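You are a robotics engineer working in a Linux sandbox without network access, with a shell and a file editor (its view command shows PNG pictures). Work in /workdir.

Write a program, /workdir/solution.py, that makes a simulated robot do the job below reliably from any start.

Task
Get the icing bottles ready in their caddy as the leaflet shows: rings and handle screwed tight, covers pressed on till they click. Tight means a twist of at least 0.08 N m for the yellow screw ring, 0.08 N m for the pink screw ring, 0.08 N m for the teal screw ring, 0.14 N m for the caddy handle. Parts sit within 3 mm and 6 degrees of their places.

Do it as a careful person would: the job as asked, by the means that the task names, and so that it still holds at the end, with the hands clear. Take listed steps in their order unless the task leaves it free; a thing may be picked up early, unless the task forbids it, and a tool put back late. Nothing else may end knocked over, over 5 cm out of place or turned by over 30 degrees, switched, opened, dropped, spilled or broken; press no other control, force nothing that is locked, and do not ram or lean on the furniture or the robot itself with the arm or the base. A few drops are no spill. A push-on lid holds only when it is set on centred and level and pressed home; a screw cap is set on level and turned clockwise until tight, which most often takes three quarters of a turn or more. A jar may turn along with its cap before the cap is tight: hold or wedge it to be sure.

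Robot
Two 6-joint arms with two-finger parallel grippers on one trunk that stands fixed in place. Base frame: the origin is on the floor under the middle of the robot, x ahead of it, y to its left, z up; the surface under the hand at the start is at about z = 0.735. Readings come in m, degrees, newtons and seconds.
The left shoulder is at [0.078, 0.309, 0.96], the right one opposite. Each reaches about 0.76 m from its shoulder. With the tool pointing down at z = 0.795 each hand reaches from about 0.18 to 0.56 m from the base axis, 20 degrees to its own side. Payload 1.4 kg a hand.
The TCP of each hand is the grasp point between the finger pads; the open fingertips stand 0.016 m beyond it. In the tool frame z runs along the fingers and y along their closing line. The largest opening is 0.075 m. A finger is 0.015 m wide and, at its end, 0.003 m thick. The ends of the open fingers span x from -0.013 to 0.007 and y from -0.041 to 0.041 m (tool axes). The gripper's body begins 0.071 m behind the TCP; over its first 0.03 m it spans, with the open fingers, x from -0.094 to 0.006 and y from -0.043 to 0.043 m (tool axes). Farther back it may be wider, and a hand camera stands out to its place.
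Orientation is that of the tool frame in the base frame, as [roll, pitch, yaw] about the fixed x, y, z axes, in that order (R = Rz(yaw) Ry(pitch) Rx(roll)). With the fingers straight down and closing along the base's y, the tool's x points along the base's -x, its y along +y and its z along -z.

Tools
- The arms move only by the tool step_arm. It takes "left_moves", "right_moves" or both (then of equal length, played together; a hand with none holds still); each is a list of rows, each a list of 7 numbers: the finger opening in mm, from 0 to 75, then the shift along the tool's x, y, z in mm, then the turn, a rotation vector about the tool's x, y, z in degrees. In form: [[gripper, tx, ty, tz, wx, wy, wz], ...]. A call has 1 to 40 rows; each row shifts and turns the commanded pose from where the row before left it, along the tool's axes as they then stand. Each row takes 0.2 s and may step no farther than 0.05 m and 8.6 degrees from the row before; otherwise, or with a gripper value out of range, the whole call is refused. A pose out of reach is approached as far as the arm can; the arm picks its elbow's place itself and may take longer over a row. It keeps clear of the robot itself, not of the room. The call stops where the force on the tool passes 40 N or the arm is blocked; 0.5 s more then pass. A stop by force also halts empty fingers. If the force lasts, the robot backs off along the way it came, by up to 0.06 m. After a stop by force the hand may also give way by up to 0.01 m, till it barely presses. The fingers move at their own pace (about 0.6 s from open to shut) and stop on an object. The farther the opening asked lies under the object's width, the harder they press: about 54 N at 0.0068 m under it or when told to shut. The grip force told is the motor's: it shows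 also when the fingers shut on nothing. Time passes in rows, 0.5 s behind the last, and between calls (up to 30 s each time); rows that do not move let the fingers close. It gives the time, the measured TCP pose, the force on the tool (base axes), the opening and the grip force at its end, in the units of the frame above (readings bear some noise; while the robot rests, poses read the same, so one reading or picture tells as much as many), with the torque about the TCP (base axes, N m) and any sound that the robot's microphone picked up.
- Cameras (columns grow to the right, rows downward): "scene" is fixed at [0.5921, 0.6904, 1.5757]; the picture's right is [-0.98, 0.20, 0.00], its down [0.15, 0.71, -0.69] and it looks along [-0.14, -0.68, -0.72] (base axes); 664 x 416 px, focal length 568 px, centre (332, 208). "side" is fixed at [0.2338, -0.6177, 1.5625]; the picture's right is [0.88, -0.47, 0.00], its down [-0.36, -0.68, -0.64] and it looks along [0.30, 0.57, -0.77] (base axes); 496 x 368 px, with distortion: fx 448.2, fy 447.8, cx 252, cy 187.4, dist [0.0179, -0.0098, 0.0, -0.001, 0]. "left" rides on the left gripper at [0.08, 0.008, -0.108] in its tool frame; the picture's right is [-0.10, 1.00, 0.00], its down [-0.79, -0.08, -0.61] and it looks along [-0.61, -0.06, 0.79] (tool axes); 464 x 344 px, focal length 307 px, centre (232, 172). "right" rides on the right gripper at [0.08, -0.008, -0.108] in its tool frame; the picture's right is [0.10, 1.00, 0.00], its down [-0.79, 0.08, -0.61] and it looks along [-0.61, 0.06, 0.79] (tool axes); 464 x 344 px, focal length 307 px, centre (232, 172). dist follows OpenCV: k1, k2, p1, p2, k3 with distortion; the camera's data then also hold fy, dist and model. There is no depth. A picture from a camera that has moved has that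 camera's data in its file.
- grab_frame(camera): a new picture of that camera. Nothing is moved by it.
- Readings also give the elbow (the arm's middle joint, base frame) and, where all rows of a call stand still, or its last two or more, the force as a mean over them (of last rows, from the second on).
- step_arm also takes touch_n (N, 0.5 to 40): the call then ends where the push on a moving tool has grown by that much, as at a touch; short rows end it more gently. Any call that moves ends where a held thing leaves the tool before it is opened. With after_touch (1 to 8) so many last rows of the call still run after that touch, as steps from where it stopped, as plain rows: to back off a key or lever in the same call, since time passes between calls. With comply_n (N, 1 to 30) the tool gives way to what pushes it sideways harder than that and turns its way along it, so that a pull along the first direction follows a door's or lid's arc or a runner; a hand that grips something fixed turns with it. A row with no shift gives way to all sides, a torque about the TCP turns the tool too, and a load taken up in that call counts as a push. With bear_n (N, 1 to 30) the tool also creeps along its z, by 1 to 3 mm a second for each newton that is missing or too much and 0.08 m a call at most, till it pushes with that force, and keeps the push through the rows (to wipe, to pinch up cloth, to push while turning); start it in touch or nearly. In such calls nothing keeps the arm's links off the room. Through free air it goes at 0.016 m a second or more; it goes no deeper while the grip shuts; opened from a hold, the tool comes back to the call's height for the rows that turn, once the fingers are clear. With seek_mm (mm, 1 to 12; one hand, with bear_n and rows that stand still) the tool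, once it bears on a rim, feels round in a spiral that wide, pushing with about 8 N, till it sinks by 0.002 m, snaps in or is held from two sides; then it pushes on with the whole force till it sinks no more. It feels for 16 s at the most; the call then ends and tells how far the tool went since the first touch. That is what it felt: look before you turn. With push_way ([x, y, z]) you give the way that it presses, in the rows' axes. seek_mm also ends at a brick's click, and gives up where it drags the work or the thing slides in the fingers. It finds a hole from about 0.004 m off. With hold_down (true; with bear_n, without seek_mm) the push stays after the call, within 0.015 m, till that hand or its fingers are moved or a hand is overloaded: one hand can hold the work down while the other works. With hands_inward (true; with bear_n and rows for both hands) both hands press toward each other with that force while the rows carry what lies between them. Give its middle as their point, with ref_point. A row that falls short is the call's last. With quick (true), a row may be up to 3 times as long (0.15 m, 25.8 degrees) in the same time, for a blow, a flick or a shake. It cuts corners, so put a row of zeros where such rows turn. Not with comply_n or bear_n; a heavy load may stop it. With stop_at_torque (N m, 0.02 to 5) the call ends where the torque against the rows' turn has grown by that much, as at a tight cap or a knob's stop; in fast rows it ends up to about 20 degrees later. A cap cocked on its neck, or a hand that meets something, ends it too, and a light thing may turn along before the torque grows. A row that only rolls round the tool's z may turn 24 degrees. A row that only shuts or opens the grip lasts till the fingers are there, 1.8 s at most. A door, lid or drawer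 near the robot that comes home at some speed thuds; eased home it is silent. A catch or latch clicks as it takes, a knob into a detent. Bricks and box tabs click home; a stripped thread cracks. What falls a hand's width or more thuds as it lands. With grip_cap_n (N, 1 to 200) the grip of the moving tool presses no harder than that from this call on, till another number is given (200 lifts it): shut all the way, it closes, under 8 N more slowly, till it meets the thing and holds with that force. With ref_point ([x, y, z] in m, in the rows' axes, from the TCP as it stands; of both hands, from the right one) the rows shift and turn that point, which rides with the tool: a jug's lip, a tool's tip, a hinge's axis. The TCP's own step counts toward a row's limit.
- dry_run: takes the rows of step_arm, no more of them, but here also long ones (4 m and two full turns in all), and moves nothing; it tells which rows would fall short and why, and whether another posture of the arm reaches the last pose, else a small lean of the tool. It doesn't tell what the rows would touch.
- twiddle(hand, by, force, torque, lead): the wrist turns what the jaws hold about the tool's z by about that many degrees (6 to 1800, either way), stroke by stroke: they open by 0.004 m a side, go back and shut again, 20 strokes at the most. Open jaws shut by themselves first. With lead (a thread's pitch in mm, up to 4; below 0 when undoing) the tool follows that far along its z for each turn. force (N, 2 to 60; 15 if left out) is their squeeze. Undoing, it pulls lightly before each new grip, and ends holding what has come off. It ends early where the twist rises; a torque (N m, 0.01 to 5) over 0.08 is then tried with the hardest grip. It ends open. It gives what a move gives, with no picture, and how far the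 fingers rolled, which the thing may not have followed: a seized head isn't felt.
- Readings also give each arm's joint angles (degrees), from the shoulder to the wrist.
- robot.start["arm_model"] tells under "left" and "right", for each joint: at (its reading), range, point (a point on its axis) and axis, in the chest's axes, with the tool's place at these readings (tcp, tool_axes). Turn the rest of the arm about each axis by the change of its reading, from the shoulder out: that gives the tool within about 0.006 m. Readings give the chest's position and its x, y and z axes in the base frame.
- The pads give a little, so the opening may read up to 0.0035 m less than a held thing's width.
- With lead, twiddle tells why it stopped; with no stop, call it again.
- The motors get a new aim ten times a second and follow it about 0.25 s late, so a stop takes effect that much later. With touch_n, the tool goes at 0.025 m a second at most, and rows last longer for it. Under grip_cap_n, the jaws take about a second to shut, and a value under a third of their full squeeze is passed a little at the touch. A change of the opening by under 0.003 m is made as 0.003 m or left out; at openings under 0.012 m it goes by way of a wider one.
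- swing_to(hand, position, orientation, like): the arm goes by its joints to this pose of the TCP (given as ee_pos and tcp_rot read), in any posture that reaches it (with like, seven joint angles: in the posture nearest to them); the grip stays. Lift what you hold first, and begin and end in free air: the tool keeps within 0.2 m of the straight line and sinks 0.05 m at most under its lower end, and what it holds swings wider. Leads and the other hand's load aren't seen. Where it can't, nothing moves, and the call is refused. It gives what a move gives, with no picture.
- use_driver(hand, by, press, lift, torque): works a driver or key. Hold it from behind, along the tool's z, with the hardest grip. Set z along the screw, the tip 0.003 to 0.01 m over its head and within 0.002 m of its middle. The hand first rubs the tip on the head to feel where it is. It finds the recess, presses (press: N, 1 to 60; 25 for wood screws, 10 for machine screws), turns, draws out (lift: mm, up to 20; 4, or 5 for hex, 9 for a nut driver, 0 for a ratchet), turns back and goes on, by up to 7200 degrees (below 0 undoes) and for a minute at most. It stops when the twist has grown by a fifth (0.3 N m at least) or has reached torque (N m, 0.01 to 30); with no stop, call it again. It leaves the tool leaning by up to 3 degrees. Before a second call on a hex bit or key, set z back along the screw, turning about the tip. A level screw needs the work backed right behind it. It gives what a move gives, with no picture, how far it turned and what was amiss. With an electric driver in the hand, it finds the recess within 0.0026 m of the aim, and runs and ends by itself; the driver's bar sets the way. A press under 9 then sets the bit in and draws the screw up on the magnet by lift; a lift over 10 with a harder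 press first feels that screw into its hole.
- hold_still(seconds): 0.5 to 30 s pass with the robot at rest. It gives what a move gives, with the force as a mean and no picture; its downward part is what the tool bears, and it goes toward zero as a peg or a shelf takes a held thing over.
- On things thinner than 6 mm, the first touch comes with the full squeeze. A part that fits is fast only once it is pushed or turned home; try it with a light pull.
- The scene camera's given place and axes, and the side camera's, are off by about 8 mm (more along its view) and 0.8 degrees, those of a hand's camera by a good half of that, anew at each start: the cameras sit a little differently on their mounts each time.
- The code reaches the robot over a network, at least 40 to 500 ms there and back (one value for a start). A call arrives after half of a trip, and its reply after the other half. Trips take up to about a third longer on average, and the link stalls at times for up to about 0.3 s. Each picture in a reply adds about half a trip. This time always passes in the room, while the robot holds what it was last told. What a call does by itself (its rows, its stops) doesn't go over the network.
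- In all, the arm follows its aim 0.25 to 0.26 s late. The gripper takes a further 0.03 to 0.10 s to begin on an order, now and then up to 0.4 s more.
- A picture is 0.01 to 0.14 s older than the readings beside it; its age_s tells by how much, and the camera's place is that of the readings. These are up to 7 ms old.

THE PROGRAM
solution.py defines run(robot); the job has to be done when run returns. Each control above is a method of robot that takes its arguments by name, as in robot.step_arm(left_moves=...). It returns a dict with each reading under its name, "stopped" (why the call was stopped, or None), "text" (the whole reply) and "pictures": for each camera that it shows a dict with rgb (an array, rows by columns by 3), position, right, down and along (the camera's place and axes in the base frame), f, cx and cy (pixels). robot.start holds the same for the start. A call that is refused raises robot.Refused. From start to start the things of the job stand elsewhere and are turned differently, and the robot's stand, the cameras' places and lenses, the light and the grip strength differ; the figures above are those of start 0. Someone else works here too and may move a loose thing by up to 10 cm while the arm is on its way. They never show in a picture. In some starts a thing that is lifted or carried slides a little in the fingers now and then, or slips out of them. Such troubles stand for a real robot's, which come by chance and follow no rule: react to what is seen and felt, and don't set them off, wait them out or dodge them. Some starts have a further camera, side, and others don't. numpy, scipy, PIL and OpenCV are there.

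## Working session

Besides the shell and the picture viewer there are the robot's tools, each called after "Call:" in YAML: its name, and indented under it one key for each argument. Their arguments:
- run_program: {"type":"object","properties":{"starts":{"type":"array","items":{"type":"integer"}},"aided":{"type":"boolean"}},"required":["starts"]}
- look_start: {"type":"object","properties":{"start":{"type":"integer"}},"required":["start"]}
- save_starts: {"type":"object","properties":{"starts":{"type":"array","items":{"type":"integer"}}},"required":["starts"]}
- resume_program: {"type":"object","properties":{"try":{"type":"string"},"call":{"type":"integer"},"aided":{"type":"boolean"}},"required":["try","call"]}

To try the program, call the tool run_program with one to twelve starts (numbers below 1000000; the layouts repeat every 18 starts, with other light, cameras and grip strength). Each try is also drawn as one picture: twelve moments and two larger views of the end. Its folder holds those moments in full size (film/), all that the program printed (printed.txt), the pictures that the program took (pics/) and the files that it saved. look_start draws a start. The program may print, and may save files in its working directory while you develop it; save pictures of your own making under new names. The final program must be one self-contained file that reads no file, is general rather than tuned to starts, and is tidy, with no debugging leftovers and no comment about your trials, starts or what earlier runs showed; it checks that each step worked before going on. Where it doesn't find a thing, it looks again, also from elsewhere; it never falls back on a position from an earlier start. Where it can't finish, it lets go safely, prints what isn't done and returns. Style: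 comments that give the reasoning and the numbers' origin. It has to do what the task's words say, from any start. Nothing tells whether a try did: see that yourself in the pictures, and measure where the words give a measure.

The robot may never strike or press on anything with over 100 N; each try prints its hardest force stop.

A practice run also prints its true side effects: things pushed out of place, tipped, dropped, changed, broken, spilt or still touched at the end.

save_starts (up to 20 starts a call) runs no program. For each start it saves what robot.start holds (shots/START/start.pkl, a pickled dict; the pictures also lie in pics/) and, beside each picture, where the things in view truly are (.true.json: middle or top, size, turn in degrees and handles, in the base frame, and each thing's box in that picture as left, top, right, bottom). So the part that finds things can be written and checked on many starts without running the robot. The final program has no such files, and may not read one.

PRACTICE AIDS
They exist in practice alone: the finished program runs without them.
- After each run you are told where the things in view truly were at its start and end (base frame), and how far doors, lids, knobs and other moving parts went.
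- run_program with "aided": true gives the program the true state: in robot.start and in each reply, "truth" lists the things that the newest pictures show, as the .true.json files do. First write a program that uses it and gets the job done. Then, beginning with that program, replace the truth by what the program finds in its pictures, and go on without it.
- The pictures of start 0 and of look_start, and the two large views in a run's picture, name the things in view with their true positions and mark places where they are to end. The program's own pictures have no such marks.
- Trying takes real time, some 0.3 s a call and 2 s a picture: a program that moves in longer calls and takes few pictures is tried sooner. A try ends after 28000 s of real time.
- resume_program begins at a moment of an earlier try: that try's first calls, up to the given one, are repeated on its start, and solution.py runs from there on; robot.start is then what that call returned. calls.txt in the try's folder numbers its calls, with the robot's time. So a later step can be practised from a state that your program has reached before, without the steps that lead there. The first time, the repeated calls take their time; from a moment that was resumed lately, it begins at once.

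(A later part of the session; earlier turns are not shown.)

```bash
cd /workdir && cat src/h_plan.py
```

```text
# ---------------------------------------------------------------- choosing how to hold a part

# Grips across each kind: how far along its axis, the part's width there (mm) and the point of the pads.
GRIPS = {
    "bottle": [(62, 44, DEEP), (67, 44, TIP), (70, 44, EDGE)],
    "nozzle": [(12.5, 18, SHALLOW), (8, 18.1, TIP), (15, 17.5, EDGE)],
    "ring": [(11.5, 32.4, SHALLOW), (4.5, 32.4, SHALLOW), (8, 32.4, TIP), (14, 32.4, EDGE)],
    "cover": [(11.5, 24.3, SHALLOW), (5, 24.3, TIP), (17, 23.3, TIP), (23, 20, BRINK)],
    "handle": [(149, 29.8, SHALLOW), (149, 29.8, TIP), (149, 29.8, EDGE), (105, 11.9, SHALLOW), (105, 11.9, TIP),
               (45, 11.9, TIP)],
    "brush": [(56, 11.6, SHALLOW), (78, 11.4, SHALLOW), (58, 11.6, TIP)],
}
# The rests in which a part may be put down on its way, to be taken anew.
WAY_RESTS = {"bottle": (0, 1), "nozzle": (0,), "ring": (0, 2), "cover": (0, 1), "handle": (0,), "brush": (1,)}
# Each open finger stands this far off the part: twice what the arm may land off.
FINGER_GAP = 7 * MM
# Costs are about 1 for an easy pose and 4 for a tight one. Putting a part down on the way costs DETOUR more, and a grip
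# that is tight in several ways at once is AWKWARD.
DETOUR, AWKWARD = 2.5, 12
PAD_COSTS = {DEEP: 0, SHALLOW: 0, TIP: 2, EDGE: 14, BRINK: 10}


def about(part, angles):
    """Clockwise turns about the upright through a part's middle."""
    axis = shift(*part.middle)
    return axis @ turn(Z, -np.asarray(angles)) @ inv(axis)


def is_shaky(arm):
    """Whether the pads have a part only by their edges: it was taken so, or it is small and has slid across its axis."""
    slip = arm.load.parent.local[:3, 3] - PADS
    return arm.by_tips or arm.load.kind != "bottle" and norm(np.cross(slip, arm.in_hand[:3, Z])) > 5.5 * MM


def rescue_holds(bottle):
    """Further holds for a fallen bottle, good only for getting it into the open.

    They are nearer to its foot, or on its round neck, where the fingers need less room and may come from any side.
    """
    leans, from_pad = np.arange(-176, 180, 8) * DEG, shift(*np.multiply(TIP, -MM))
    along, lean = grid(np.array([8, 24, 42]) * MM, leans)
    low = shift(0, 0, along) @ leaning(0, lean) @ from_pad
    low = low[gap_between(carried(low, BODY_BALLS), bottle.balls) > 3 * MM]
    neck = shift(0, 0, 88 * MM) @ leaning(*grid(np.arange(0, 90, 10) * DEG, leans)) @ from_pad
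    fingers = carried(neck, finger_balls(23.8 * MM))
    # The neck begins 81 mm over the foot.
    neck = neck[(fingers[..., Z] - fingers[..., 3]).min(1) > 82 * MM]
    return [(pose, 44 * MM, 4, True) for pose in low] + [(pose, 23.8 * MM, 8, True) for pose in neck]


class Holds:
    """Poses of the tool relative to a part, up to a turn about the part's axis, with the part's width between the pads."""

    def __init__(self, part, holder=None):
        holds = [(shift(0, 0, along * MM) @ leaning(0, lean), width * MM, pad)
                 for along, width, pad in GRIPS[part.kind] for lean in np.arange(-180, 180, 4) * DEG]
        if part.kind == "cover":
            # Held by its ends, a cover can be taken with the hand leaning across it.
            holds += [(shift(0, 0, part.length / 2) @ turn(X, math.pi / 2), part.length, pad) for pad in (TIP, BRINK)]
        holds = [(pose @ shift(*np.multiply(pad, -MM)), width, pad) for pose, width, pad in holds]
        holds = [(pose, width, PAD_COSTS[pad], pad in (EDGE, BRINK)) for pose, width, pad in holds
                 if gap_between(carried(pose, BODY_BALLS), part.balls) > 3 * MM
                 and gap_between(carried(pose, finger_balls(width)), part.balls[part.balls[:, 3] > 0.75 * width]) > 3 * MM]
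        if part.fallen:
            holds += rescue_holds(part)
        if holder:
            # A part that is held as planned but for a few millimetres can go where it was planned to.
            planned = inv(shift(*PADS) @ part.local)
            slip = step_of(inv(shift(*PADS)) @ part.parent.local)
            near = norm(slip[:3]) < 6 * MM and norm(slip[3:]) < 12 * DEG
            holds += [(pose, holder.width, cost, is_shaky(holder))
                      for pose, cost in ((planned, 8 if near else 60), (inv(holder.in_hand), 0))]
        self.poses, self.width, self.cost, self.shaky = (np.array(column) for column in zip(*holds))
        self.square = part.kind == "bottle"


def pose_costs(arm, tools, widths, posts, lift):
    """How awkward each tool pose is, with the fingers open round a part; infinite if it can't be had or lifted from."""
    q = arm.chain.ik(tools)
    cost, room = np.full(len(q), np.inf), arm.chain.joint_room(q)
    rows = room > 2 * DEG
    room[rows] = np.minimum(room[rows], arm.chain.joint_room(arm.chain.ik(shift(0, 0, lift) @ tools[rows])) + DEG)
    for width in set(widths):
        rows = np.nonzero((room > 2 * DEG) & (widths == width))[0]
        bulk, fingers = arm_balls(arm.chain, q[rows]), carried(tools[rows], finger_balls(width + 2 * FINGER_GAP))
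        above = (height(bulk) > 2 * MM) & (height(fingers) > 0.5 * MM)
        rows, bulk, fingers = rows[above], bulk[above], fingers[above]
        gap = np.min([gap_to_posts(np.concatenate([bulk, fingers], 1), posts), height(bulk) + 2 * MM,
                      gap_to_posts(bulk, STAND) - 15 * MM], 0)
        lean = np.arccos(np.clip(-tools[rows, Z, Z], -1, 1))
        # Costs rise near things and near the joints' limits, with the hand's lean, and as its closing line slopes.
        cost[rows] = (np.where(gap > 2.5 * MM, 5 / (1 + (gap / (6 * MM)) ** 2), np.inf)
                      + 3 / (1 + (room[rows] / (5 * DEG)) ** 2)
                      + (lean / (45 * DEG)) ** 2 + 8 * tools[rows, Z, Y] ** 2 + arm.aversion(q[rows]))
    return cost


class Grips:
    """Every way in which either arm can hold a part at each of some spots. local is the part's pose at a spot.

    The closing line may slope by 21 degrees, or by 41 in a thorough search, which also goes in finer steps. A square
    part has only four ways to each hold, so it is always allowed the steeper slope.
    """

    def __init__(self, room, holds, spots, local, posts, lift, allowed=True, thorough=False):
        step, slope = (90, 0.66) if holds.square else (2, 0.66) if thorough else (10, 0.36)
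        tools = local @ turn(Z, np.arange(0, 360, step) * DEG) @ holds.poses[:, None]
        from_above = (np.abs(tools[..., Z, Y]) < slope) & (tools[..., Z, Z] < 0.1)
        self.hold, spin = np.nonzero(from_above & np.reshape(allowed, (-1, 1)))
        self.spots, self.tools, self.holds = spots, tools[self.hold, spin], holds
        self.cost = self.costs_at(room, spots, self.tools, posts, lift)

    def costs_at(self, room, spots, tools, posts, lift):
        """The cost for each arm, spot and way, worked out a few thousand at a time to spare memory."""
        shape, widths = (len(spots), len(self.hold)), self.holds.width[self.hold]
        cost = np.zeros((2,) + shape)
        for first in range(0, cost[0].size, 4000):
            spot, way = np.divmod(np.arange(first, min(first + 4000, cost[0].size)), shape[1])
            cost[:, spot, way] = [pose_costs(arm, spots[spot] @ tools[way], widths[way], posts, lift) for arm in room.arms]
        return cost + self.holds.cost[self.hold] / 2

    def by_hold(self):
        """The least cost for each arm, spot and hold."""
        return np.stack([self.cost[..., self.hold == k].min(-1, initial=np.inf) for k in range(len(self.holds.width))], -1)

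    def best(self, arm, hold, spot_costs=0):
        """The cost and the tool pose of the best way for one arm and hold, counting a further cost for each spot."""
        cost = np.where(self.hold == hold, self.cost[arm] + np.reshape(spot_costs, (-1, 1)), np.inf)
        if not cost.size:
            return np.inf, None
        spot, way = np.unravel_index(cost.argmin(), cost.shape)
        return cost[spot, way], self.spots[spot] @ self.tools[way]


def free_spots(room, part, rest):
    """Spots in the open, within easy reach, for a part in one of its rests."""
    local, period = RESTS[part.kind][rest]
    cells = cells_in((0.27, -0.36), (0.63, 0.37), 0.03)
    gap = gap_to_posts(np.column_stack([cells, np.full(len(cells), 0.03)])[:, None], room.posts([part]))
    cells = cells[np.argsort(-gap + 0.02 * norm(cells[:, :2] - (0.42, 0)))[:140]]
    which, yaw = grid(np.arange(len(cells)), np.arange(0, max(period, 1), 15 if period < 360 else 20) * DEG)
    grip = apply(local, UP * GRIPS[part.kind][0][0] * MM)
    spots = shift(*cells[which].T) @ turn(Z, yaw) @ shift(*-grip[:2])
    balls = carried(spots @ local, part.balls)
    on_map = np.clip((balls[..., :2] - WORK_AREA[0]) / CELL, 0, np.array(room.free_table.shape) - 1)
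    i, j = np.moveaxis(on_map.astype(int), -1, 0)
    good = (room.free_table[i, j] > balls[..., 3] + 0.02).all(1) & (gap_to_posts(balls, room.posts([part])) > 0.02)
    # Of many spots a spread-out few will do.
    kept = np.unique(which[good])
    return spots[good & np.isin(which, kept[::math.ceil(len(kept) / 30) or 1])]


def way_stops(room, part, holds, posts):
    """For each rest that a part may be put down in, the grips at the free spots."""
    return {rest: Grips(room, holds, free_spots(room, part, rest), RESTS[part.kind][rest][0], posts, 0.015)
            for rest in WAY_RESTS[part.kind]}


def first_grips(room, part, holds, but=()):
    """The ways to take a part where it is, as if some others weren't there, and its pose once the pads have it."""
    # The hand should come straight down past a bottle's top, and has to draw the brush straight out of its stand.
    lift, posts = {"bottle": 0.055, "brush": 0.04}.get(part.kind, 0.015), room.posts([part, *but])
    # If there is no other way, the hand comes in slanting, and a small part is taken askew: the pads turn it square.
    searches = [(False, lift, 0), (True, lift, 0), (True, 0.6 * lift, 0), (True, 0.3 * lift, 0)]
    for thorough, lift, skew in searches + [(True, 0.005, skew) for skew in (20, -20, 30, -30) if part.length < 0.04]:
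        squared = about(part, skew * DEG) @ part.T
        grips = Grips(room, holds, np.eye(4)[None], squared, posts, lift, thorough=thorough)
        if grips.cost.min(initial=np.inf) < (AWKWARD if thorough else 3):
            break
    return grips, squared


class Plan:
    """The cheapest way from where a part is to its seat, if need be by way of the table; with no seat, into the open.

    For a part that lies free it gives the arm, the tool's pose and the width to grip; for a held part the tool's pose
    at which to let go, and whether that is at the seat (rest is None) or on the table.
    """

    def __init__(self, room, part, seat=None):
        holder = next((arm for arm in room.arms if arm.load is part), None)
        holds = Holds(part, holder)
        self.stack = seat.stack if seat and part.rest is None else []
        # For each arm and hold: the cost of getting it, and the least cost from there on.
        start, onward = np.full((2, 2, len(holds.width)), np.inf)
        if holder:
            start[room.arms.index(holder), -2:] = 0
        else:
            here, squared = first_grips(room, part, holds, self.stack)
            start = here.by_hold()[:, 0]
        ends = []
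        if seat:
            final = seat.grips(room, holds)
            ends, onward = [(final, 0, None)], final.by_hold()[:, 0]
        if (start + onward).min() > DETOUR + 2.5:
            # A part that is left for later must be within reach once the caddy is full, 0.14 m tall and 0.16 m across.
            full = [] if seat else [(*room.parts[0].middle[:2], *room.parts[0].middle[:2], 0.08, TABLE_Z + 0.14)]
            stops = way_stops(room, part, holds, room.posts([part]) + full)
            costs = {rest: stop.by_hold() for rest, stop in stops.items()}
            for _ in range(3):
                # It is best left in its usual rest, in which it can't roll off.
                values = {rest: (cost + (onward[:, None] if seat else 10 * rest)).min((0, 2)) + DETOUR
                          for rest, cost in costs.items()}
                for rest, cost in costs.items():
                    onward = np.minimum(onward, (cost + values[rest][:, None]).min(1, initial=np.inf))
            ends += [(stops[rest], values[rest], rest) for rest in stops]
        self.cost = (start + onward).min()
        if np.isinf(self.cost):
            raise Trouble(f"no way was found to move the {part.name}")
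        index, hold = np.unravel_index((start + onward).argmin(), start.shape)
        self.arm, self.width, self.shaky = room.arms[index], holds.width[hold], holds.shaky[hold]
        _, self.tool, self.rest = min(((*grips.best(index, hold, value), rest) for grips, value, rest in ends),
                                      key=lambda end: end[0])
        self.then = self.tool @ inv(holds.poses[hold])
        if not holder:
            self.tool = here.best(index, hold)[1]
            self.in_hand = inv(self.tool) @ squared


@contextmanager
def as_if_filled(seats):
    """Let plans see these seats' parts in their places for a while."""
    saved = [(seat.part, seat.part.parent, seat.part.local) for seat in seats]
    for seat in seats:
        seat.part.parent, seat.part.local = seat, np.eye(4)
    try:
        yield
    finally:
        for part, parent, local in saved:
            part.parent, part.local = parent, local


def in_the_way(room, seats):
    """The loose parts that can be taken now but hardly when their turn comes, and those that keep the hand from others."""
    def cost(part, but=()):
        return first_grips(room, part, Holds(part), but)[0].cost.min(initial=np.inf)

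    parts = [seat.part for seat in seats]
    loose = [part for part in parts if part.rest is not None and part.kind != "brush"]
    for part in loose:
        with as_if_filled(seats[:parts.index(part)]):
            later = cost(part)
        if later < AWKWARD:
            continue
        if cost(part) < later - 2 * DETOUR:
            yield part
        # The hand and its camera reach about 0.2 m from the fingertips.
        near = [other for other in loose if other is not part and norm(other.middle - part.middle) < 0.2]
        if cost(part, near) < later - 2 * DETOUR:
            yield from sorted(near, key=lambda other: (cost(part, [other]), norm(other.middle - part.middle)))


# For each kind, in mm over the foot of what bears it: where its foot comes to rest when it is set on, the top of what it
# has to be lowered past, and where the close fit begins.
LEVELS = {"bottle": (POCKET_FLOOR, CADDY_TOP, CADDY_TOP), "nozzle": (94, 102, 102), "ring": (92, 127.7, 95),
          "cover": (100.5, 127.7, 108), "handle": (35.4, 42, 42), "brush": (POCKET_FLOOR, CADDY_TOP, CADDY_TOP)}
# The threads, as felt and seen: the turn from being set on to their end (deg), and how far that draws the part down (mm).
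THREADS = {"ring": (1695, 8.6), "handle": (1440, 5.4)}
# About as far as a hand can turn in the grip that it carried the part in.
FIRST_STROKE = 50 * DEG
# The fits leave under 1 mm of play and have no chamfer, and the arm lands up to 3 mm off. So these parts go in tilted (deg),
# with the low edge of the foot (mm from the axis) set back (mm) from the wall that it will be slid against.
LEAD_IN = {"bottle": (9, 26.5, 4.5), "brush": (12, 5.5, 2.5), "nozzle": (10, 8.3, -2.2)}


class Seat(Frame):
    """Where a part belongs, on the caddy or on a bottle. It is lowered into it from depth above; the close fit begins at rim.

    stack is what stands beneath it. turned is how far the part has been screwed on, and pushed how much of that
    was against the thread's end. fast tells that it needs no more screwing or pressing, and done that it has passed the
    last check.
    """

    def __init__(self, part, parent, at=(0, 0), stack=()):
        level, top, rim = np.multiply(LEVELS[part.kind], MM)
        super().__init__(shift(*np.multiply(at, MM), level), parent)
        self.part, self.depth, self.rim, self.stack = part, top - level, rim - level, list(stack)
        self.thread, self.travel = np.multiply(THREADS.get(part.kind, (0, 0)), (DEG, MM))
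        self.turned, self.pushed, self.fast, self.done = 0.0, 0.0, False, False

    @property
    def filled(self):
        return self.part.parent is self

    @property
    def entered(self):
        """Whether the part's foot is well past the rim."""
        foot = (inv(self.T) @ self.part.T)[:3, 3]
        return foot[Z] < self.rim - 4 * MM and norm(foot[:2]) < 7 * MM

    def fill(self):
        """Note the part as set in, within the play of its fit."""
        self.part.attach(self, np.eye(4), 0.6, (0.7, 0.7, 1.5 * (self.part.kind == "bottle")))
        self.turned, self.pushed, self.fast = 0.0, 0.0, not self.thread and self.part.kind != "cover"

    def vacate(self, T):
        """Note the part as loose, and last seen in this pose."""
        self.part.attach(Frame(T), np.eye(4), 1, (2, 2, 0))
        self.done = False

    def leads(self, tools):
        """For tool poses relative to the seat: each way to tilt the part for its entry, and the slide that goes with it."""
        tilt, edge, back = LEAD_IN[self.part.kind]
        # A bottle leads with a corner. Round parts tilt about the closing line, round which they are also least surely known.
        square = self.part.kind == "bottle"
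        angles = np.radians([45, 135, 225, 315] if square else [90, -90])
        ways = turn(Z, np.add.outer(angles, bearing(tools[..., :3, Y]) * (not square)))
        tilted = shift((edge - back) * MM) @ turn(Y, tilt * DEG) @ shift(-edge * MM)
        return ways @ tilted @ inv(ways), ways @ shift(back * MM) @ inv(ways)

    def grips(self, room, holds):
        """The fingers have to stay above the part's foot, and a hand near level can't be lined up by its wrist."""
        fingers = carried(holds.poses, finger_balls(0.02))
        upright = (-holds.poses[:, Z, Z] > (-0.1 if self.part.kind == "handle" else 0.4)) & (np.abs(holds.poses[:, Z, Y]) < 0.2)
        allowed = upright & ((fingers[..., Z] - fingers[..., 3]).min(1) > 0.5 * MM)
        posts, lift = room.posts([self.part] + self.stack), self.depth + 0.01
        grips = Grips(room, holds, self.T[None], np.eye(4), posts, lift, allowed)
        if self.thread:
            # What is screwed on gets its first turn in the same grip, so that the thread has it when the fingers open.
            turned = grips.costs_at(room, self.T @ turn(Z, -FIRST_STROKE * np.array([0.5, 1])), grips.tools, posts, 0)
            grips.cost = np.maximum(grips.cost, turned.max(1, keepdims=True))
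        if self.part.kind in LEAD_IN:
            rim = self.T[None] @ shift(0, 0, self.rim)
            tilted = [grips.costs_at(room, rim, lead @ grips.tools, posts, 0.015) for lead in self.leads(grips.tools)[0]]
            grips.cost = np.maximum(grips.cost, np.min(tilted, 0))
        grips.cost += 12 * holds.shaky[grips.hold]
        return grips


def seats_in_order(parts):
    """The leaflet's steps: bottles, nozzles, rings, covers, handle, brush. Nozzles and covers fit any bottle."""
    kinds = {kind: [part for part in parts if part.kind == kind] for kind in RESTS}
    caddy, bottles = kinds["caddy"][0], {part.colour: part for part in kinds["bottle"]}
    # The far bottle is served first, while nothing yet stands on those before it.
    colours = sorted(bottles, key=lambda colour: -apply(caddy.T, np.r_[POCKETS[colour], 0] * MM)[X])
    seats = [Seat(bottles[colour], caddy, POCKETS[colour]) for colour in colours]
    stacks = [[bottles[colour]] for colour in colours]
    for layer in (kinds["nozzle"], sorted(kinds["ring"], key=lambda ring: colours.index(ring.colour)), kinds["cover"]):
        for part, stack in zip(layer, stacks):
            seats.append(Seat(part, stack[0], stack=stack))
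            stack.append(part)
    return seats + [Seat(kinds["handle"][0], caddy), Seat(kinds["brush"][0], caddy, BRUSH_HOLE)]
```

```bash
cd /workdir && sed -n 1,163p src/i_work.py; sed -n 255,380p src/i_work.py
```

```text
# ---------------------------------------------------------------- looking at the work

class Lost(Trouble):
    """A part isn't where it was believed to be."""

    def __init__(self, part):
        super().__init__(f"the {part.name} is not where it was")
        self.part = part


# An outline that is in its right place is mostly borne out by 0.25 to 0.7; on the bare table by under 0.1.
BORNE_OUT, REFUTED = 0.17, 0.09
# A bottle's bare spout bears out part of a nozzle's outline, by up to 0.2.
NOZZLE_SEEN = 0.23


def examine(room, pictures, parts, reaches=(12, 8, 5, 3, 2)):
    """Fit parts to pictures. Returns for each how well its outline is borne out, 0 to 1; 0.2 if it is out of sight."""
    pairs = [(pic, part) for part in parts for pic in pictures]
    support = fit(pairs, room.bodies, reaches)
    say_fit(room, pairs, support)
    points = np.reshape([(s.sum(), len(s)) for s in support], (len(parts), -1, 2)).sum(1)
    return dict(zip(parts, (points[:, 0] + 2) / (points[:, 1] + 10)))


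def loosen(arm):
    """Let fits slide and swivel the held part between the pads, from where it is now."""
    arm.load.parent.expect((2.5, 0.3, 2.5), (0.7, 2.5, 0.7))


def find_in_hand(room, arm, pictures, setting=()):
    """Find how the held part sits between the pads, after fitting the hand and the parts of the setting round it.

    It may have slid by more than the edges on it are apart, so its fit is started from several poses.
    """
    part, grip, bodies = arm.load, arm.load.parent, room.bodies
    if arm.width < arm.load_width - 5 * MM:
        raise Lost(part)
    if setting:
        arm.tool.sigma[:3] = 1.5 * MM
        fit([(pic, body) for body in (arm.tool, *setting) for pic in pictures], bodies, (12, 8, 5, 3, 2))
    lever = norm(apply(part.local, part.balls[:, :3])).max() + 0.02
    across, along, swivel = np.eye(6)[[0, 2, 4]] * np.array([[MM], [MM], [MM / lever]])
    steps = [k * way for way in (across, along, swivel) for k in (-8, -4, 4, 8)] + [0 * swivel, -12 * swivel, 12 * swivel]
    if part.length > 0.05:
        # A long part can sink a long way between the pads and still be held.
        steps += [np.r_[-grip.T[Z, :3] * (1, 0, 1) * k * MM, 0, 0, 0] for k in (13, 19, 25)]
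    for scale in (1, 2.5):
        start, tries = grip.local, []
        with held_fast(pic.frame.parent for pic in pictures):
            for step in steps:
                grip.local = start @ nudge(scale * step)
                support = np.concatenate(fit([(pic, part) for pic in pictures], bodies, (8, 5, 3, 2)))
                # Chance edges bear an outline out by about 0.12. Slips are rare, but of any size.
                tries.append(((support - 0.12).sum() - 2 * np.log1p((grip.offset() / grip.sigma) ** 2 / 4).sum(), grip.local))
        grip.local = max(tries, key=lambda entry: entry[0])[1]
        if (np.abs(grip.offset()) > 1.5 * grip.sigma).any():
            loosen(arm)
        support = examine(room, pictures, [part, arm.tool, *setting], (3, 2))
        if support[part] > BORNE_OUT:
            break
    say('  in hand', step_of(inv(shift(*PADS)) @ grip.local) / U6, 'width %.1f' % (arm.width / MM), '%.2f' % support[part])
    return support


def lookouts(room, arm, seat, points, postures, count):
    """One or two postures in which the other hand's camera sees both sides of a part, at some points on its axis.

    They keep clear of the arm in the given postures, and look across the line of sight of its camera and of each other.
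    """
    other, target = arm.partner, points.mean(0)
    other.opening = FULL_OPENING
    q, eyes = room.views(other, target, 120, np.arange(0.18, 0.56, 0.03))
    moves = 0.4 * np.abs(q - other.q).max(1) + 0.7
    seen = apply(inv(other.T @ other.camera.local), target)
    if other.width > 0.07 and (np.abs(seen[:2] * 307 - np.array([0, -45]) * seen[Z]) < 45 * seen[Z]).all():
        q, eyes, moves = np.vstack([q, other.q]), np.vstack([eyes, apply(other.T, other.camera.local[:3, 3])]), np.r_[moves, 0]
    distance, way = norm(eyes - target), unit(eyes - target)
    sides = points[:, None, None] + np.array([-1, 1])[:, None, None] * unit(np.cross(way, UP)) * seat.part.spans[0, 2]
    hiders = [part for part in room.parts[1:] if part not in [seat.part] + seat.stack] + [arm.tool]
    shown = unhidden(np.broadcast_to(eyes, sides.shape).reshape(-1, 3), sides.reshape(-1, 3), hiders, 2 * MM)
    shown = shown.reshape(-1, len(q))
    line = np.concatenate([target + way[:, None] * np.arange(0.035, 0.2, 0.012)[:, None], np.zeros((len(q), 14, 1))], 2)
    behind_arm = ramp(-gap_between(line, arm_balls(arm.chain, arm.q)), -0.015, 0.005)
    # The hand's own camera doesn't see the handle's foot, so there its direction doesn't matter.
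    own = unit(apply(arm.T, arm.camera.local[:3, 3]) - target) * (seat.part.kind != "handle")
    # The best views are near, across the other camera's, about 25 degrees over level, unhidden and soon reached.
    cost = (distance / 0.1 + 3 * (way @ own) ** 2 + 6 * (way[:, Z] - 0.4) ** 2 + 6 * (1 - shown.mean(0)) + 4 * behind_arm
            + moves + other.aversion(q))
    busy, sectors, best = bulk_of(arm, postures, as_read=True).reshape(-1, 4), np.round(bearing(way) / (10 * DEG)), []
    for sector in np.unique(sectors):
        rows = np.nonzero(sectors == sector)[0]
        rows = rows[np.argsort(cost[rows])][:60]
        best += islice((k for k in rows if gap_between(busy, bulk_of(other, q[k], as_read=True)) > room.arm_gap + 6 * MM), 1)
    choices = [(count * cost[k] + 12 * (count - 1), [k]) for k in best]
    if count > 1:
        choices += [(cost[i] + cost[k] + 0.6 / (math.sin(bearing(way[i]) - bearing(way[k])) ** 2 + 0.01), [i, k])
                    for i, k in combinations(best, 2)]
    barred = set()
    for _, chosen in sorted(choices):
        if barred.isdisjoint(chosen):
            barred.update(k for k in chosen if room.route_past(other, q[k]) is None)
        if barred.isdisjoint(chosen):
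            for k in chosen: say('  watch d %.2f angle %.0f az %.0f elev %.0f shown %.2f arm %.1f cost %.1f' % (distance[k], np.arccos(way[k] @ own) / DEG, bearing(way[k]) / DEG, np.arcsin(way[k, Z]) / DEG, shown[:, k].mean(), behind_arm[k], cost[k]))
            return q[chosen]
    raise Trouble("the other hand found no place to watch from")


def look_at_seat(room, arm, seat, views):
    """Fit a part that is at or over its seat, and what bears the seat, to pictures from both hands. Returns the supports."""
    other, caddy, pictures = arm.partner, room.parts[0], []
    for q in in_order(other, views):
        legs = room.route_past(other, q)
        if legs:
            room.follow(other, legs)
        if legs is not None:
            pictures.append(other.snap())
    pictures.append(arm.snap())
    caddy.parent.expect((1, 1, 0.2), (0, 0, 0.6))
    setting = [caddy] + seat.stack
    held = arm.load is seat.part
    support = find_in_hand(room, arm, pictures, setting) if held else examine(room, pictures, [seat.part] + setting)
    if support[caddy] < REFUTED:
        raise Lost(caddy)
    return support


def inspect(room, seat, arm=None):
    """Check from two sides, in doubt from more, that a part sits in its seat. One that doesn't is noted as loose."""
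    part = seat.part
    # The other hand watches, so it has to be an empty one.
    arm = arm or min(room.arms, key=lambda arm: (not arm.load, norm(arm.T[:3, 3] - part.middle)))
    meant, play = shift(*part.local[:2, 3], -seat.travel) if seat.thread and seat.fast else part.local, part.sigma
    points = apply(part.T, UP * part.length * np.array([[0.5], [0.7], [0.9]]))
    # Rings and covers hide much of what tells them from the things beneath, and one that came fast is surely there.
    least = {"bottle": BORNE_OUT, "nozzle": NOZZLE_SEEN, "brush": BORNE_OUT}.get(part.kind, 0 if seat.fast else REFUTED)
    for count in (1, 2):
        views = lookouts(room, arm, seat, points, arm.q[None], count)
        part.local = meant
        part.expect(3, (4, 4, 4 * (part.kind == "bottle")))
        try:
            support, seen = look_at_seat(room, arm, seat, views)[part], part.T
        finally:
            off = step_of(inv(meant) @ part.local)
            part.local, part.prior, part.sigma = meant, meant, play
        say('  final', off / U6, '%.2f' % support, tstr(arm.robot, part, True))
        # These limits are the task's 3 mm and 6 degrees plus the fit's own error; a part that is in can't be off by so much.
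        if support >= least and off[Z] < 4 * MM and norm(off[:2]) < 4 * MM and norm(off[3:]) < 9 * DEG:
            return
        arm.partner.bad_goals.append(views[0])
    if support < least or not seat.thread and part.kind != "cover":
        seat.vacate(seen)
        raise Lost(part) if support < least else Trouble(f"the {part.name} sits askew")
    if seat.thread and seat.turned < seat.thread - 200 * DEG and seat.fast:
        seat.pushed, seat.fast = 0.0, False
        raise Trouble(f"the {part.name} stopped short of its thread's end")


def borne_by(part, base):
    """Whether a part is the base or sits on it, directly or by way of others."""
    return part is base or isinstance(part, Frame) and borne_by(part.parent, base)


def grip(arm, width, squeeze):
    """Shut the fingers, and tell whether they met something of this width. The pads give by up to 3.5 mm."""
    arm.set_fingers(0, grip_cap_n=squeeze)
    if squeeze > 24 or abs(arm.width - width + MM) > 2 * MM: say('  grip width %.1f of %.1f force %.1f' % (arm.width / MM, width / MM, arm.reply[arm.hand + '_grip_force']))
    return abs(arm.width - width + MM) < 3.5 * MM


def pick_up(room, part, plan):
    """Take a part as planned, lift it, and see how it sits between the pads."""
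    arm = plan.arm
    say('pick', part.name, arm.hand, 'lean %.0f cost %.1f rest %s' % (np.arccos(-plan.tool[Z, Z]) / DEG, plan.cost, plan.rest))
    hold = reach_for(room, arm, part, plan.tool, plan.width, plan.stack)
    if not grip(arm, plan.width, HARDEST if part.fallen else SQUEEZE[part.kind][0]):
        raise Lost(part)
    # The pads centre the part and square it up; it keeps only its offset in their plane.
    pads = shift(*PADS)
    offset = step_of(inv(arm.T @ pads) @ part.T @ hold @ pads) * (1, 0, 1, 0, 1, 0)
    part.attach(Frame(pads @ nudge(offset), arm.tool), inv(pads) @ plan.in_hand)
    arm.load, arm.load_width, arm.by_tips = part, arm.width, plan.shaky
    loosen(arm)
    rise(arm, 0.05)
    find_in_hand(room, arm, [arm.snap()])


def open_fingers(arm):
    arm.set_fingers(min(FULL_OPENING, arm.width + 2 * FINGER_GAP))


def withdraw(arm, parts):
    """Lift the open fingers clear of the parts."""
    rise(arm, top_of(parts) - arm.T[Z, 3] + 0.035)


def put_down(room, arm, plan):
    """Set the held part on the table as planned, let go, and check that it has stayed there."""
    part = arm.load
    room.travel(arm, above(arm, plan.tool, 0.018)[-1])
    find_in_hand(room, arm, [arm.snap()])
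    goal = plan.then @ inv(arm.in_hand)
    arm.go([shift(0, 0, 6 * MM) @ goal, shift(0, 0, -3 * MM) @ goal], 0.15)
    say('  put down', step_of(part.T @ inv(plan.then))[3:] / DEG, (part.T - plan.then)[:3, 3] / MM, arm.force)
    lies = RESTS[part.kind][plan.rest][0][X, Z] > 0.5
    part.lay(shift(*part.T[:2, 3], TABLE_Z) @ turn(Z, bearing(part.T[:3, Z if lies else X])), plan.rest)
    arm.load = None
    open_fingers(arm)
    withdraw(arm, [part])
    if examine(room, [arm.snap()], [part])[part] < REFUTED:
        raise Lost(part)


def next_aside(room, seats):
    """The part to move into the open next, with its plan, or None. Two moves of a part are all that can help."""
    for arm in room.arms:
        if arm.load:
            return None if arm.load is seats[0].part else (arm.load, Plan(room, arm.load))
    for part in in_the_way(room, seats):
        if room.moved.count(part) < 2:
            with suppress(Trouble):
                return part, Plan(room, part)
    return None


def make_room(room, seats):
    """Move into the open whatever is in the way. A part that is held out of its turn goes there too."""
    for part, plan in iter(lambda: next_aside(room, seats), None):
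        say('  aside', part.name, part.middle / MM, plan.then[:3, 3] / MM)
        if plan.arm.load:
            room.moved.append(part)
            put_down(room, plan.arm, plan)
        else:
            pick_up(room, part, plan)


def fetch(room, seat):
    """Take a part, by way of the table if need be, until it is held in a way that suits its seat."""
    for _ in range(10):
        plan = Plan(room, seat.part, seat)
        if not plan.arm.load:
            pick_up(room, seat.part, plan)
        elif plan.rest is None:
            return plan
        else:
            put_down(room, plan.arm, plan)
    raise Trouble(f"the {seat.part.name} could not be turned into a fitting grip")


# ---------------------------------------------------------------- setting a part into its seat

# Where to aim (mm, ahead and to the left of the hand) on each try, in case the pictures are off in the same way each time.
AIMS = [(0, 0), (0, 0), (-1.5, 0), (1.5, 0), (0, 1.5), (0, -1.5)]


def lead_in(room, arm, seat, planned, heading):
    """The tilted pose relative to the upright one, and the slide toward the wall, in the direction that suits the arm."""
    if seat.part.kind not in LEAD_IN:
        return np.eye(4), np.eye(4)
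    leads, slides = seat.leads(planned)
    widths, posts = np.full(len(leads), arm.width), room.posts([seat.part] + seat.stack)
    as_held, as_planned = (pose_costs(arm, seat.T @ shift(0, 0, seat.rim) @ leads @ hold, widths, posts, 0.015)
                           for hold in (inv(arm.in_hand), planned))
    # On meeting something a leaning hand gives way forward, which helps a slide that goes forward too.
    forward = (turn(Z, -heading) @ slides)[:, X, 3] * (seat.part.kind != "bottle")
    best = (np.minimum(as_held, as_planned + 10) - 300 * forward).argmin()
    say('  lead', best, as_held, as_planned)
    return leads[best], slides[best]


def hover(room, arm, seat, entry, views):
    """Set the held part just above the entry pose, as seen from several sides, unless it has slid in by itself."""
    for last in (False, False, False, True):
        support = look_at_seat(room, arm, seat, views)
        # This is the last chance to see that the nozzle is still there.
        if seat.part.kind == "ring" and support[seat.stack[-1]] < NOZZLE_SEEN:
            inspect(room, seat.stack[-1].parent, arm)
        off = step_of(inv(entry.T) @ arm.load.T)
        say('  over', off / U6)
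        if last or seat.entered or norm(off[:2]) < 3 * MM and 3 * MM < off[Z] < 12 * MM and norm(off[3:]) < 1.5 * DEG:
            return
        arm.go(shift(0, 0, 7 * MM) @ entry.T @ inv(arm.in_hand), 0.3, learn=True)


def enter(room, arm, seat, aim, lead, slide, views):
    """Lower the part from where it hovers. Returns whether it got past the rim and down."""
    part, from_part = arm.load, inv(arm.in_hand)

    def tool(level, pose=np.eye(4)):
```

View /workdir/tmp/m.png

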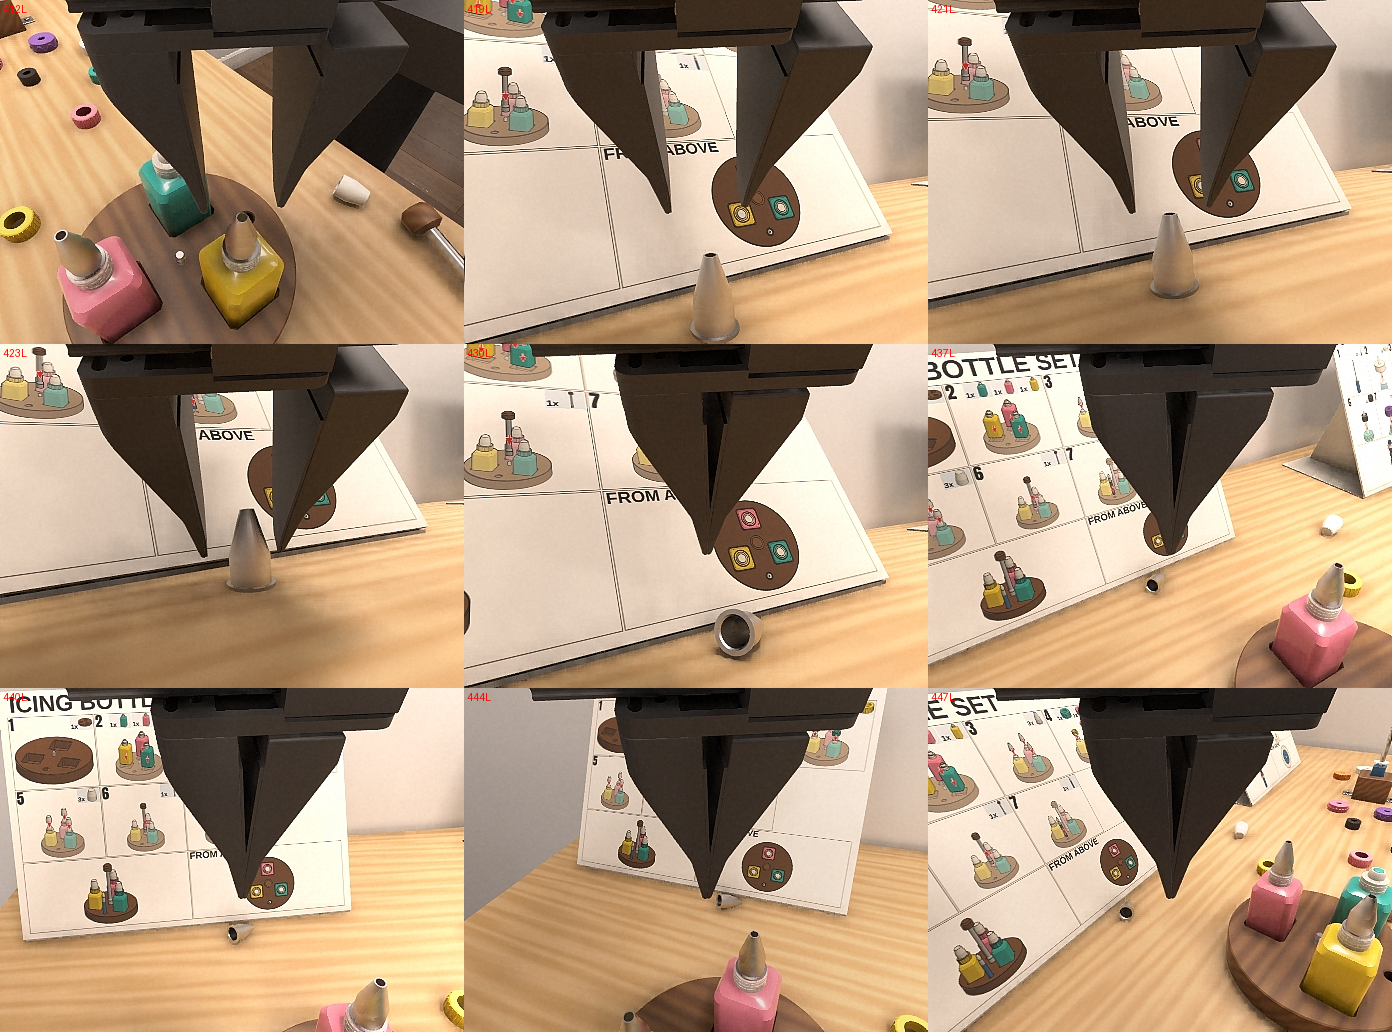

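```bash
cd /workdir && cat w8.py; cat src/j_job.py; grep -n "STAND\b" src/*.py | head; cat src/exp13.py
```

```text
from r3 import *
pitch=float(sys.argv[1])
for s in sys.argv[2:]:
    room=room_of(s)
    for a in room.arms: a.chain.correct(np.radians([0,0,0,pitch,0,0])-a.chain.zero)
    print(s,pitch,' | '.join(virtual(room)),flush=True)
# ---------------------------------------------------------------- the job

def mount(room, seat):
    """Put one part into its seat and make it fast, going on from however far that has got."""
    part, arm = seat.part, None
    if not seat.filled:
        plan = fetch(room, seat)
        arm = plan.arm
        insert(room, seat, plan)
        if seat.thread:
            room.make_way(arm, arm.joints_for(about(part, np.linspace(0, FIRST_STROKE, 4)) @ arm.T))
            stroke(arm, seat, FIRST_STROKE)
        elif not seat.fast and grip(arm, GRIPS["cover"][0][1] * MM, HARDEST):
            # The carrying grip may lean, and then slides under the harder presses.
            press_home(arm, seat, PRESSES[:2])
        open_fingers(arm)
        withdraw(arm, [part] + seat.stack)
    if not seat.fast:
        if seat.thread:
            arm = screw(room, seat)
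        else:
            arm = regrip(room, seat)[0]
            grip_in_seat(arm, seat, HARDEST)
            press_home(arm, seat, PRESSES)
            open_fingers(arm)
        withdraw(arm, [part] + seat.stack)
    if not seat.fast:
        raise Trouble(f"the {part.name} did not click")
    inspect(room, seat, arm)
    seat.done = True


def check_hands(room):
    """Feel whether each hand still has its part. One that hasn't lets go and is lifted clear. Returns the parts dropped."""
    dropped = []
    for arm in room.arms:
        if arm.load:
            arm.set_fingers(0)
            if arm.width < arm.load_width - 5 * MM:
                part, arm.load = arm.load, None
                dropped.append(part.lay(shift(*part.middle[:2], TABLE_Z), 0))
        if not arm.load:
            if arm.opening == 0 and arm.width > 3 * MM:
                open_fingers(arm)
            fingers = carried(arm.T, finger_balls(arm.width))
            withdraw(arm, [part for part in room.parts if gap_to_posts(fingers, part.posts) < 0.02])
    return dropped


def locate(room, seats, part):
    """Find a part that has gone missing. One that was last at or over its seat may well be in it."""
    room.doubts = []
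    for seat in seats:
        if seat.part is part and norm((part.T - seat.T)[:2, 3]) < 0.03:
            if not seat.filled:
                seat.fill()
            try:
                return inspect(room, seat)
            except Lost as lost:
                part = lost.part
    find_again(room, part)


def recover(room, seats, trouble):
    """After a trouble: shun the postures that it came in, and find what has gone missing."""
    for arm in room.arms:
        if arm.goal is not None:
            arm.bad_goals.append(arm.goal)
        arm.goal = None
    lost = check_hands(room)
    if isinstance(trouble, Lost) and trouble.part not in lost:
        lost.append(trouble.part)
    for part in lost:
        locate(room, seats, part)


def to_do(seats):
    return [seat for seat in seats if not seat.done]


def persist(room, seats, seat):
    """Mount a part, trying anew after each trouble. An earlier one that has come out of its place is put back first."""
    trouble = None
    for arm in room.arms:
        arm.goal, arm.bad_goals, arm.balks = None, [], 0
    for _ in range(10):
        try:
            if trouble:
                print(f"Trying again, as {trouble}.")
                recover(room, seats, trouble)
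            while not seat.done:
                make_room(room, to_do(seats))
                mount(room, to_do(seats)[0])
            return
        except Trouble as new_trouble:
            trouble = new_trouble
            say('TROUBLE', trouble, [a.stopped for a in room.arms], tstr(room.arms[0].robot, seat.part, True))
    raise trouble


def stand_down(room):
    """Set down what is still held, and take both hands clear of the work."""
    for arm in room.arms:
        for _ in range(3):
            try:
                check_hands(room)
                if arm.load:
                    put_down(room, arm, Plan(room, arm.load))
                room.travel(arm, room.home(arm))
                break
            except Trouble as trouble:
                print(f"While taking the {arm.hand} hand away: {trouble}.")
        if arm.load:
            print(f"The {arm.load.name} could not be set down, so the {arm.hand} hand still holds it.")


def run(robot):
    room, seats = Room(robot), []
    try:
        missing = survey(room)
        if missing:
            raise Trouble("not found: " + ", ".join(missing))
        seats = seats_in_order(room.parts)
        for seat in seats:
            say_step(room, seats, seat)
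            persist(room, seats, seat)
        print("Done: every part is in its place, screwed tight or clicked on.")
    except Exception as error:
        # Whatever ended the job, the hands still have to let go and get clear.
        say(_tb.format_exc())
        print(f"Not done: {', '.join(seat.part.name for seat in to_do(seats)) or 'any of the job'}; {error}.")
    stand_down(room)
src/d_room.py:76:STAND = [(0.07, -0.36, 0.07, 0.36, 0.1, 0.89), (0, -0.05, 0, 0.05, 0.1, 2.0), (0.07, 0.3, 0.07, 0.3, 0.055, 1.02),
src/d_room.py:110:            return STAND + UNSEEN
src/d_room.py:117:        return STAND + walls + self.fixtures + self.doubts + parts
src/exp12.py:24:            if np.isfinite(q).all() and arm.chain.joint_room(q)>5*DEG and gap_to_posts(balls(arm,q,0.075),STAND)>0.025: return q
src/h_plan.py:89:                      gap_to_posts(bulk, STAND) - 15 * MM], 0)
_START=int(_os.getcwd().split('start')[-1]) if 'start' in _os.getcwd() else 1
_rng=np.random.default_rng(_START); _mode=_START%4
if _mode>=4: ARM_GAP=0.03
_sio=seats_in_order
def seats_in_order(parts):
    s=_sio(parts); k=_START%3
    return s[:3]+([s[3+k],s[6+k]] if _mode<4 else s[3:5]+[s[13]])
_once=set()
def _first(tag):
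    if tag in _once: return False
    _once.add(tag); return True
def _release(arm):
    arm.opening=min(0.075,arm.width+0.012); arm.send([arm.command]*4); arm.robot.hold_still(seconds=1)
    arm.load_width=1; arm.take_in(arm.robot.hold_still(seconds=0.5),arm.tool.local); arm.opening=0
    say('  DROPPED',arm.load.name,tstr(arm.robot,arm.load,True)); rise(arm,0.0)
    raise Lost(arm.load)
_hover=hover
def hover(room,arm,seat,entry,views):
    _hover(room,arm,seat,entry,views); k=seat.part.kind; i=room.seats.index(seat)
    if _mode>=4: return
    tool=lambda z,pose=np.eye(4): seat.T@shift(0,0,z)@pose@inv(arm.in_hand)
    if k=='bottle' and i==0 and _mode==0 and _first('b0'):
        arm.go(tool(seat.rim+3*MM,shift(0.004,0.003)),0.1); _release(arm)
    if k=='bottle' and i==2 and _first('b%d'%i):
        lead=inv(shift(0,0,seat.depth))@entry.local
        arm.go([tool(seat.rim+2*MM,lead),tool(seat.rim-4*MM,lead),tool(seat.rim-7*MM,lead)],0.1)
        if i==2: _release(arm)
        arm.load.parent.local=arm.load.parent.local@shift(*(arm.load.parent.T[2,:3]*(1,0,1)*0.019)); loosen(arm); say('  FOOLED')
        _hover(room,arm,seat,entry,views)
    if (k,_mode) in(('nozzle',1),('ring',1),('ring',3),('cover',0),('cover',2),('cover',3)) and _first(k): _release(arm)
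_persist=persist
def persist(room,seats,seat):
    if seat.part.kind=='ring' and _mode<4:
        n=seat.stack[-1]; ns=n.parent; ns.vacate(n.T); c=room.parts[0]
        try:
            plan=Plan(room,n,ns); pick_up(room,n,plan); arm=plan.arm; rise(arm,0.02); best=None
            for k in range(3000):
                a=_rng.random()*2*np.pi; r=(0.13 if _mode==1 else 0.05+0.028*_rng.random()); p=c.middle+r*np.array([np.cos(a),np.sin(a),0]); p[2]=TABLE_Z+(0.04 if _mode!=1 else 0.02)
                if norm((p-ns.T[:3,3])[:2])>0.1 or gap_to_posts(np.array([[*p,0.012]]),room.posts([c]))<0.006 or _mode!=1 and norm((p-apply(c.T,np.r_[BRUSH_HOLE,0]*MM))[:2])<0.02: continue
                T=shift(*p)@turn(Z,_rng.random()*2*np.pi)@turn(Y,(70+20*_rng.random())*DEG*(_mode in(0,3,2)))@inv(arm.in_hand)
                T=shift(0,0,0.012*(_mode!=1))@T
                cost=pose_costs(arm,T[None],np.array([0.018]),room.posts(),0.02)[0]
                if cost<14: best=T; break
            if best is None: best=shift(*(unit((ns.T[:3,3]-c.middle)*(1,1,0))*0.033))@arm.T
            room.travel(arm,arm.joints_for(best)); open_fingers(arm); arm.load=None; arm.robot.hold_still(seconds=1); n.attach(Frame(n.T),np.eye(4)); rise(arm,0.1); arm.snap()
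            say('  DISPLACED',n.middle/MM,tstr(arm.robot,n,True))
        except Trouble as e: say('  EXP T.',e)
        ns.fill(); ns.done=True
    _persist(room,seats,seat)
THREADS={"ring": (1695, 8.6), "handle": (1440, 5.4)}
def screw(room,seat):
    seat.fast=True; seat.travel=0; return room.arms[0]
```

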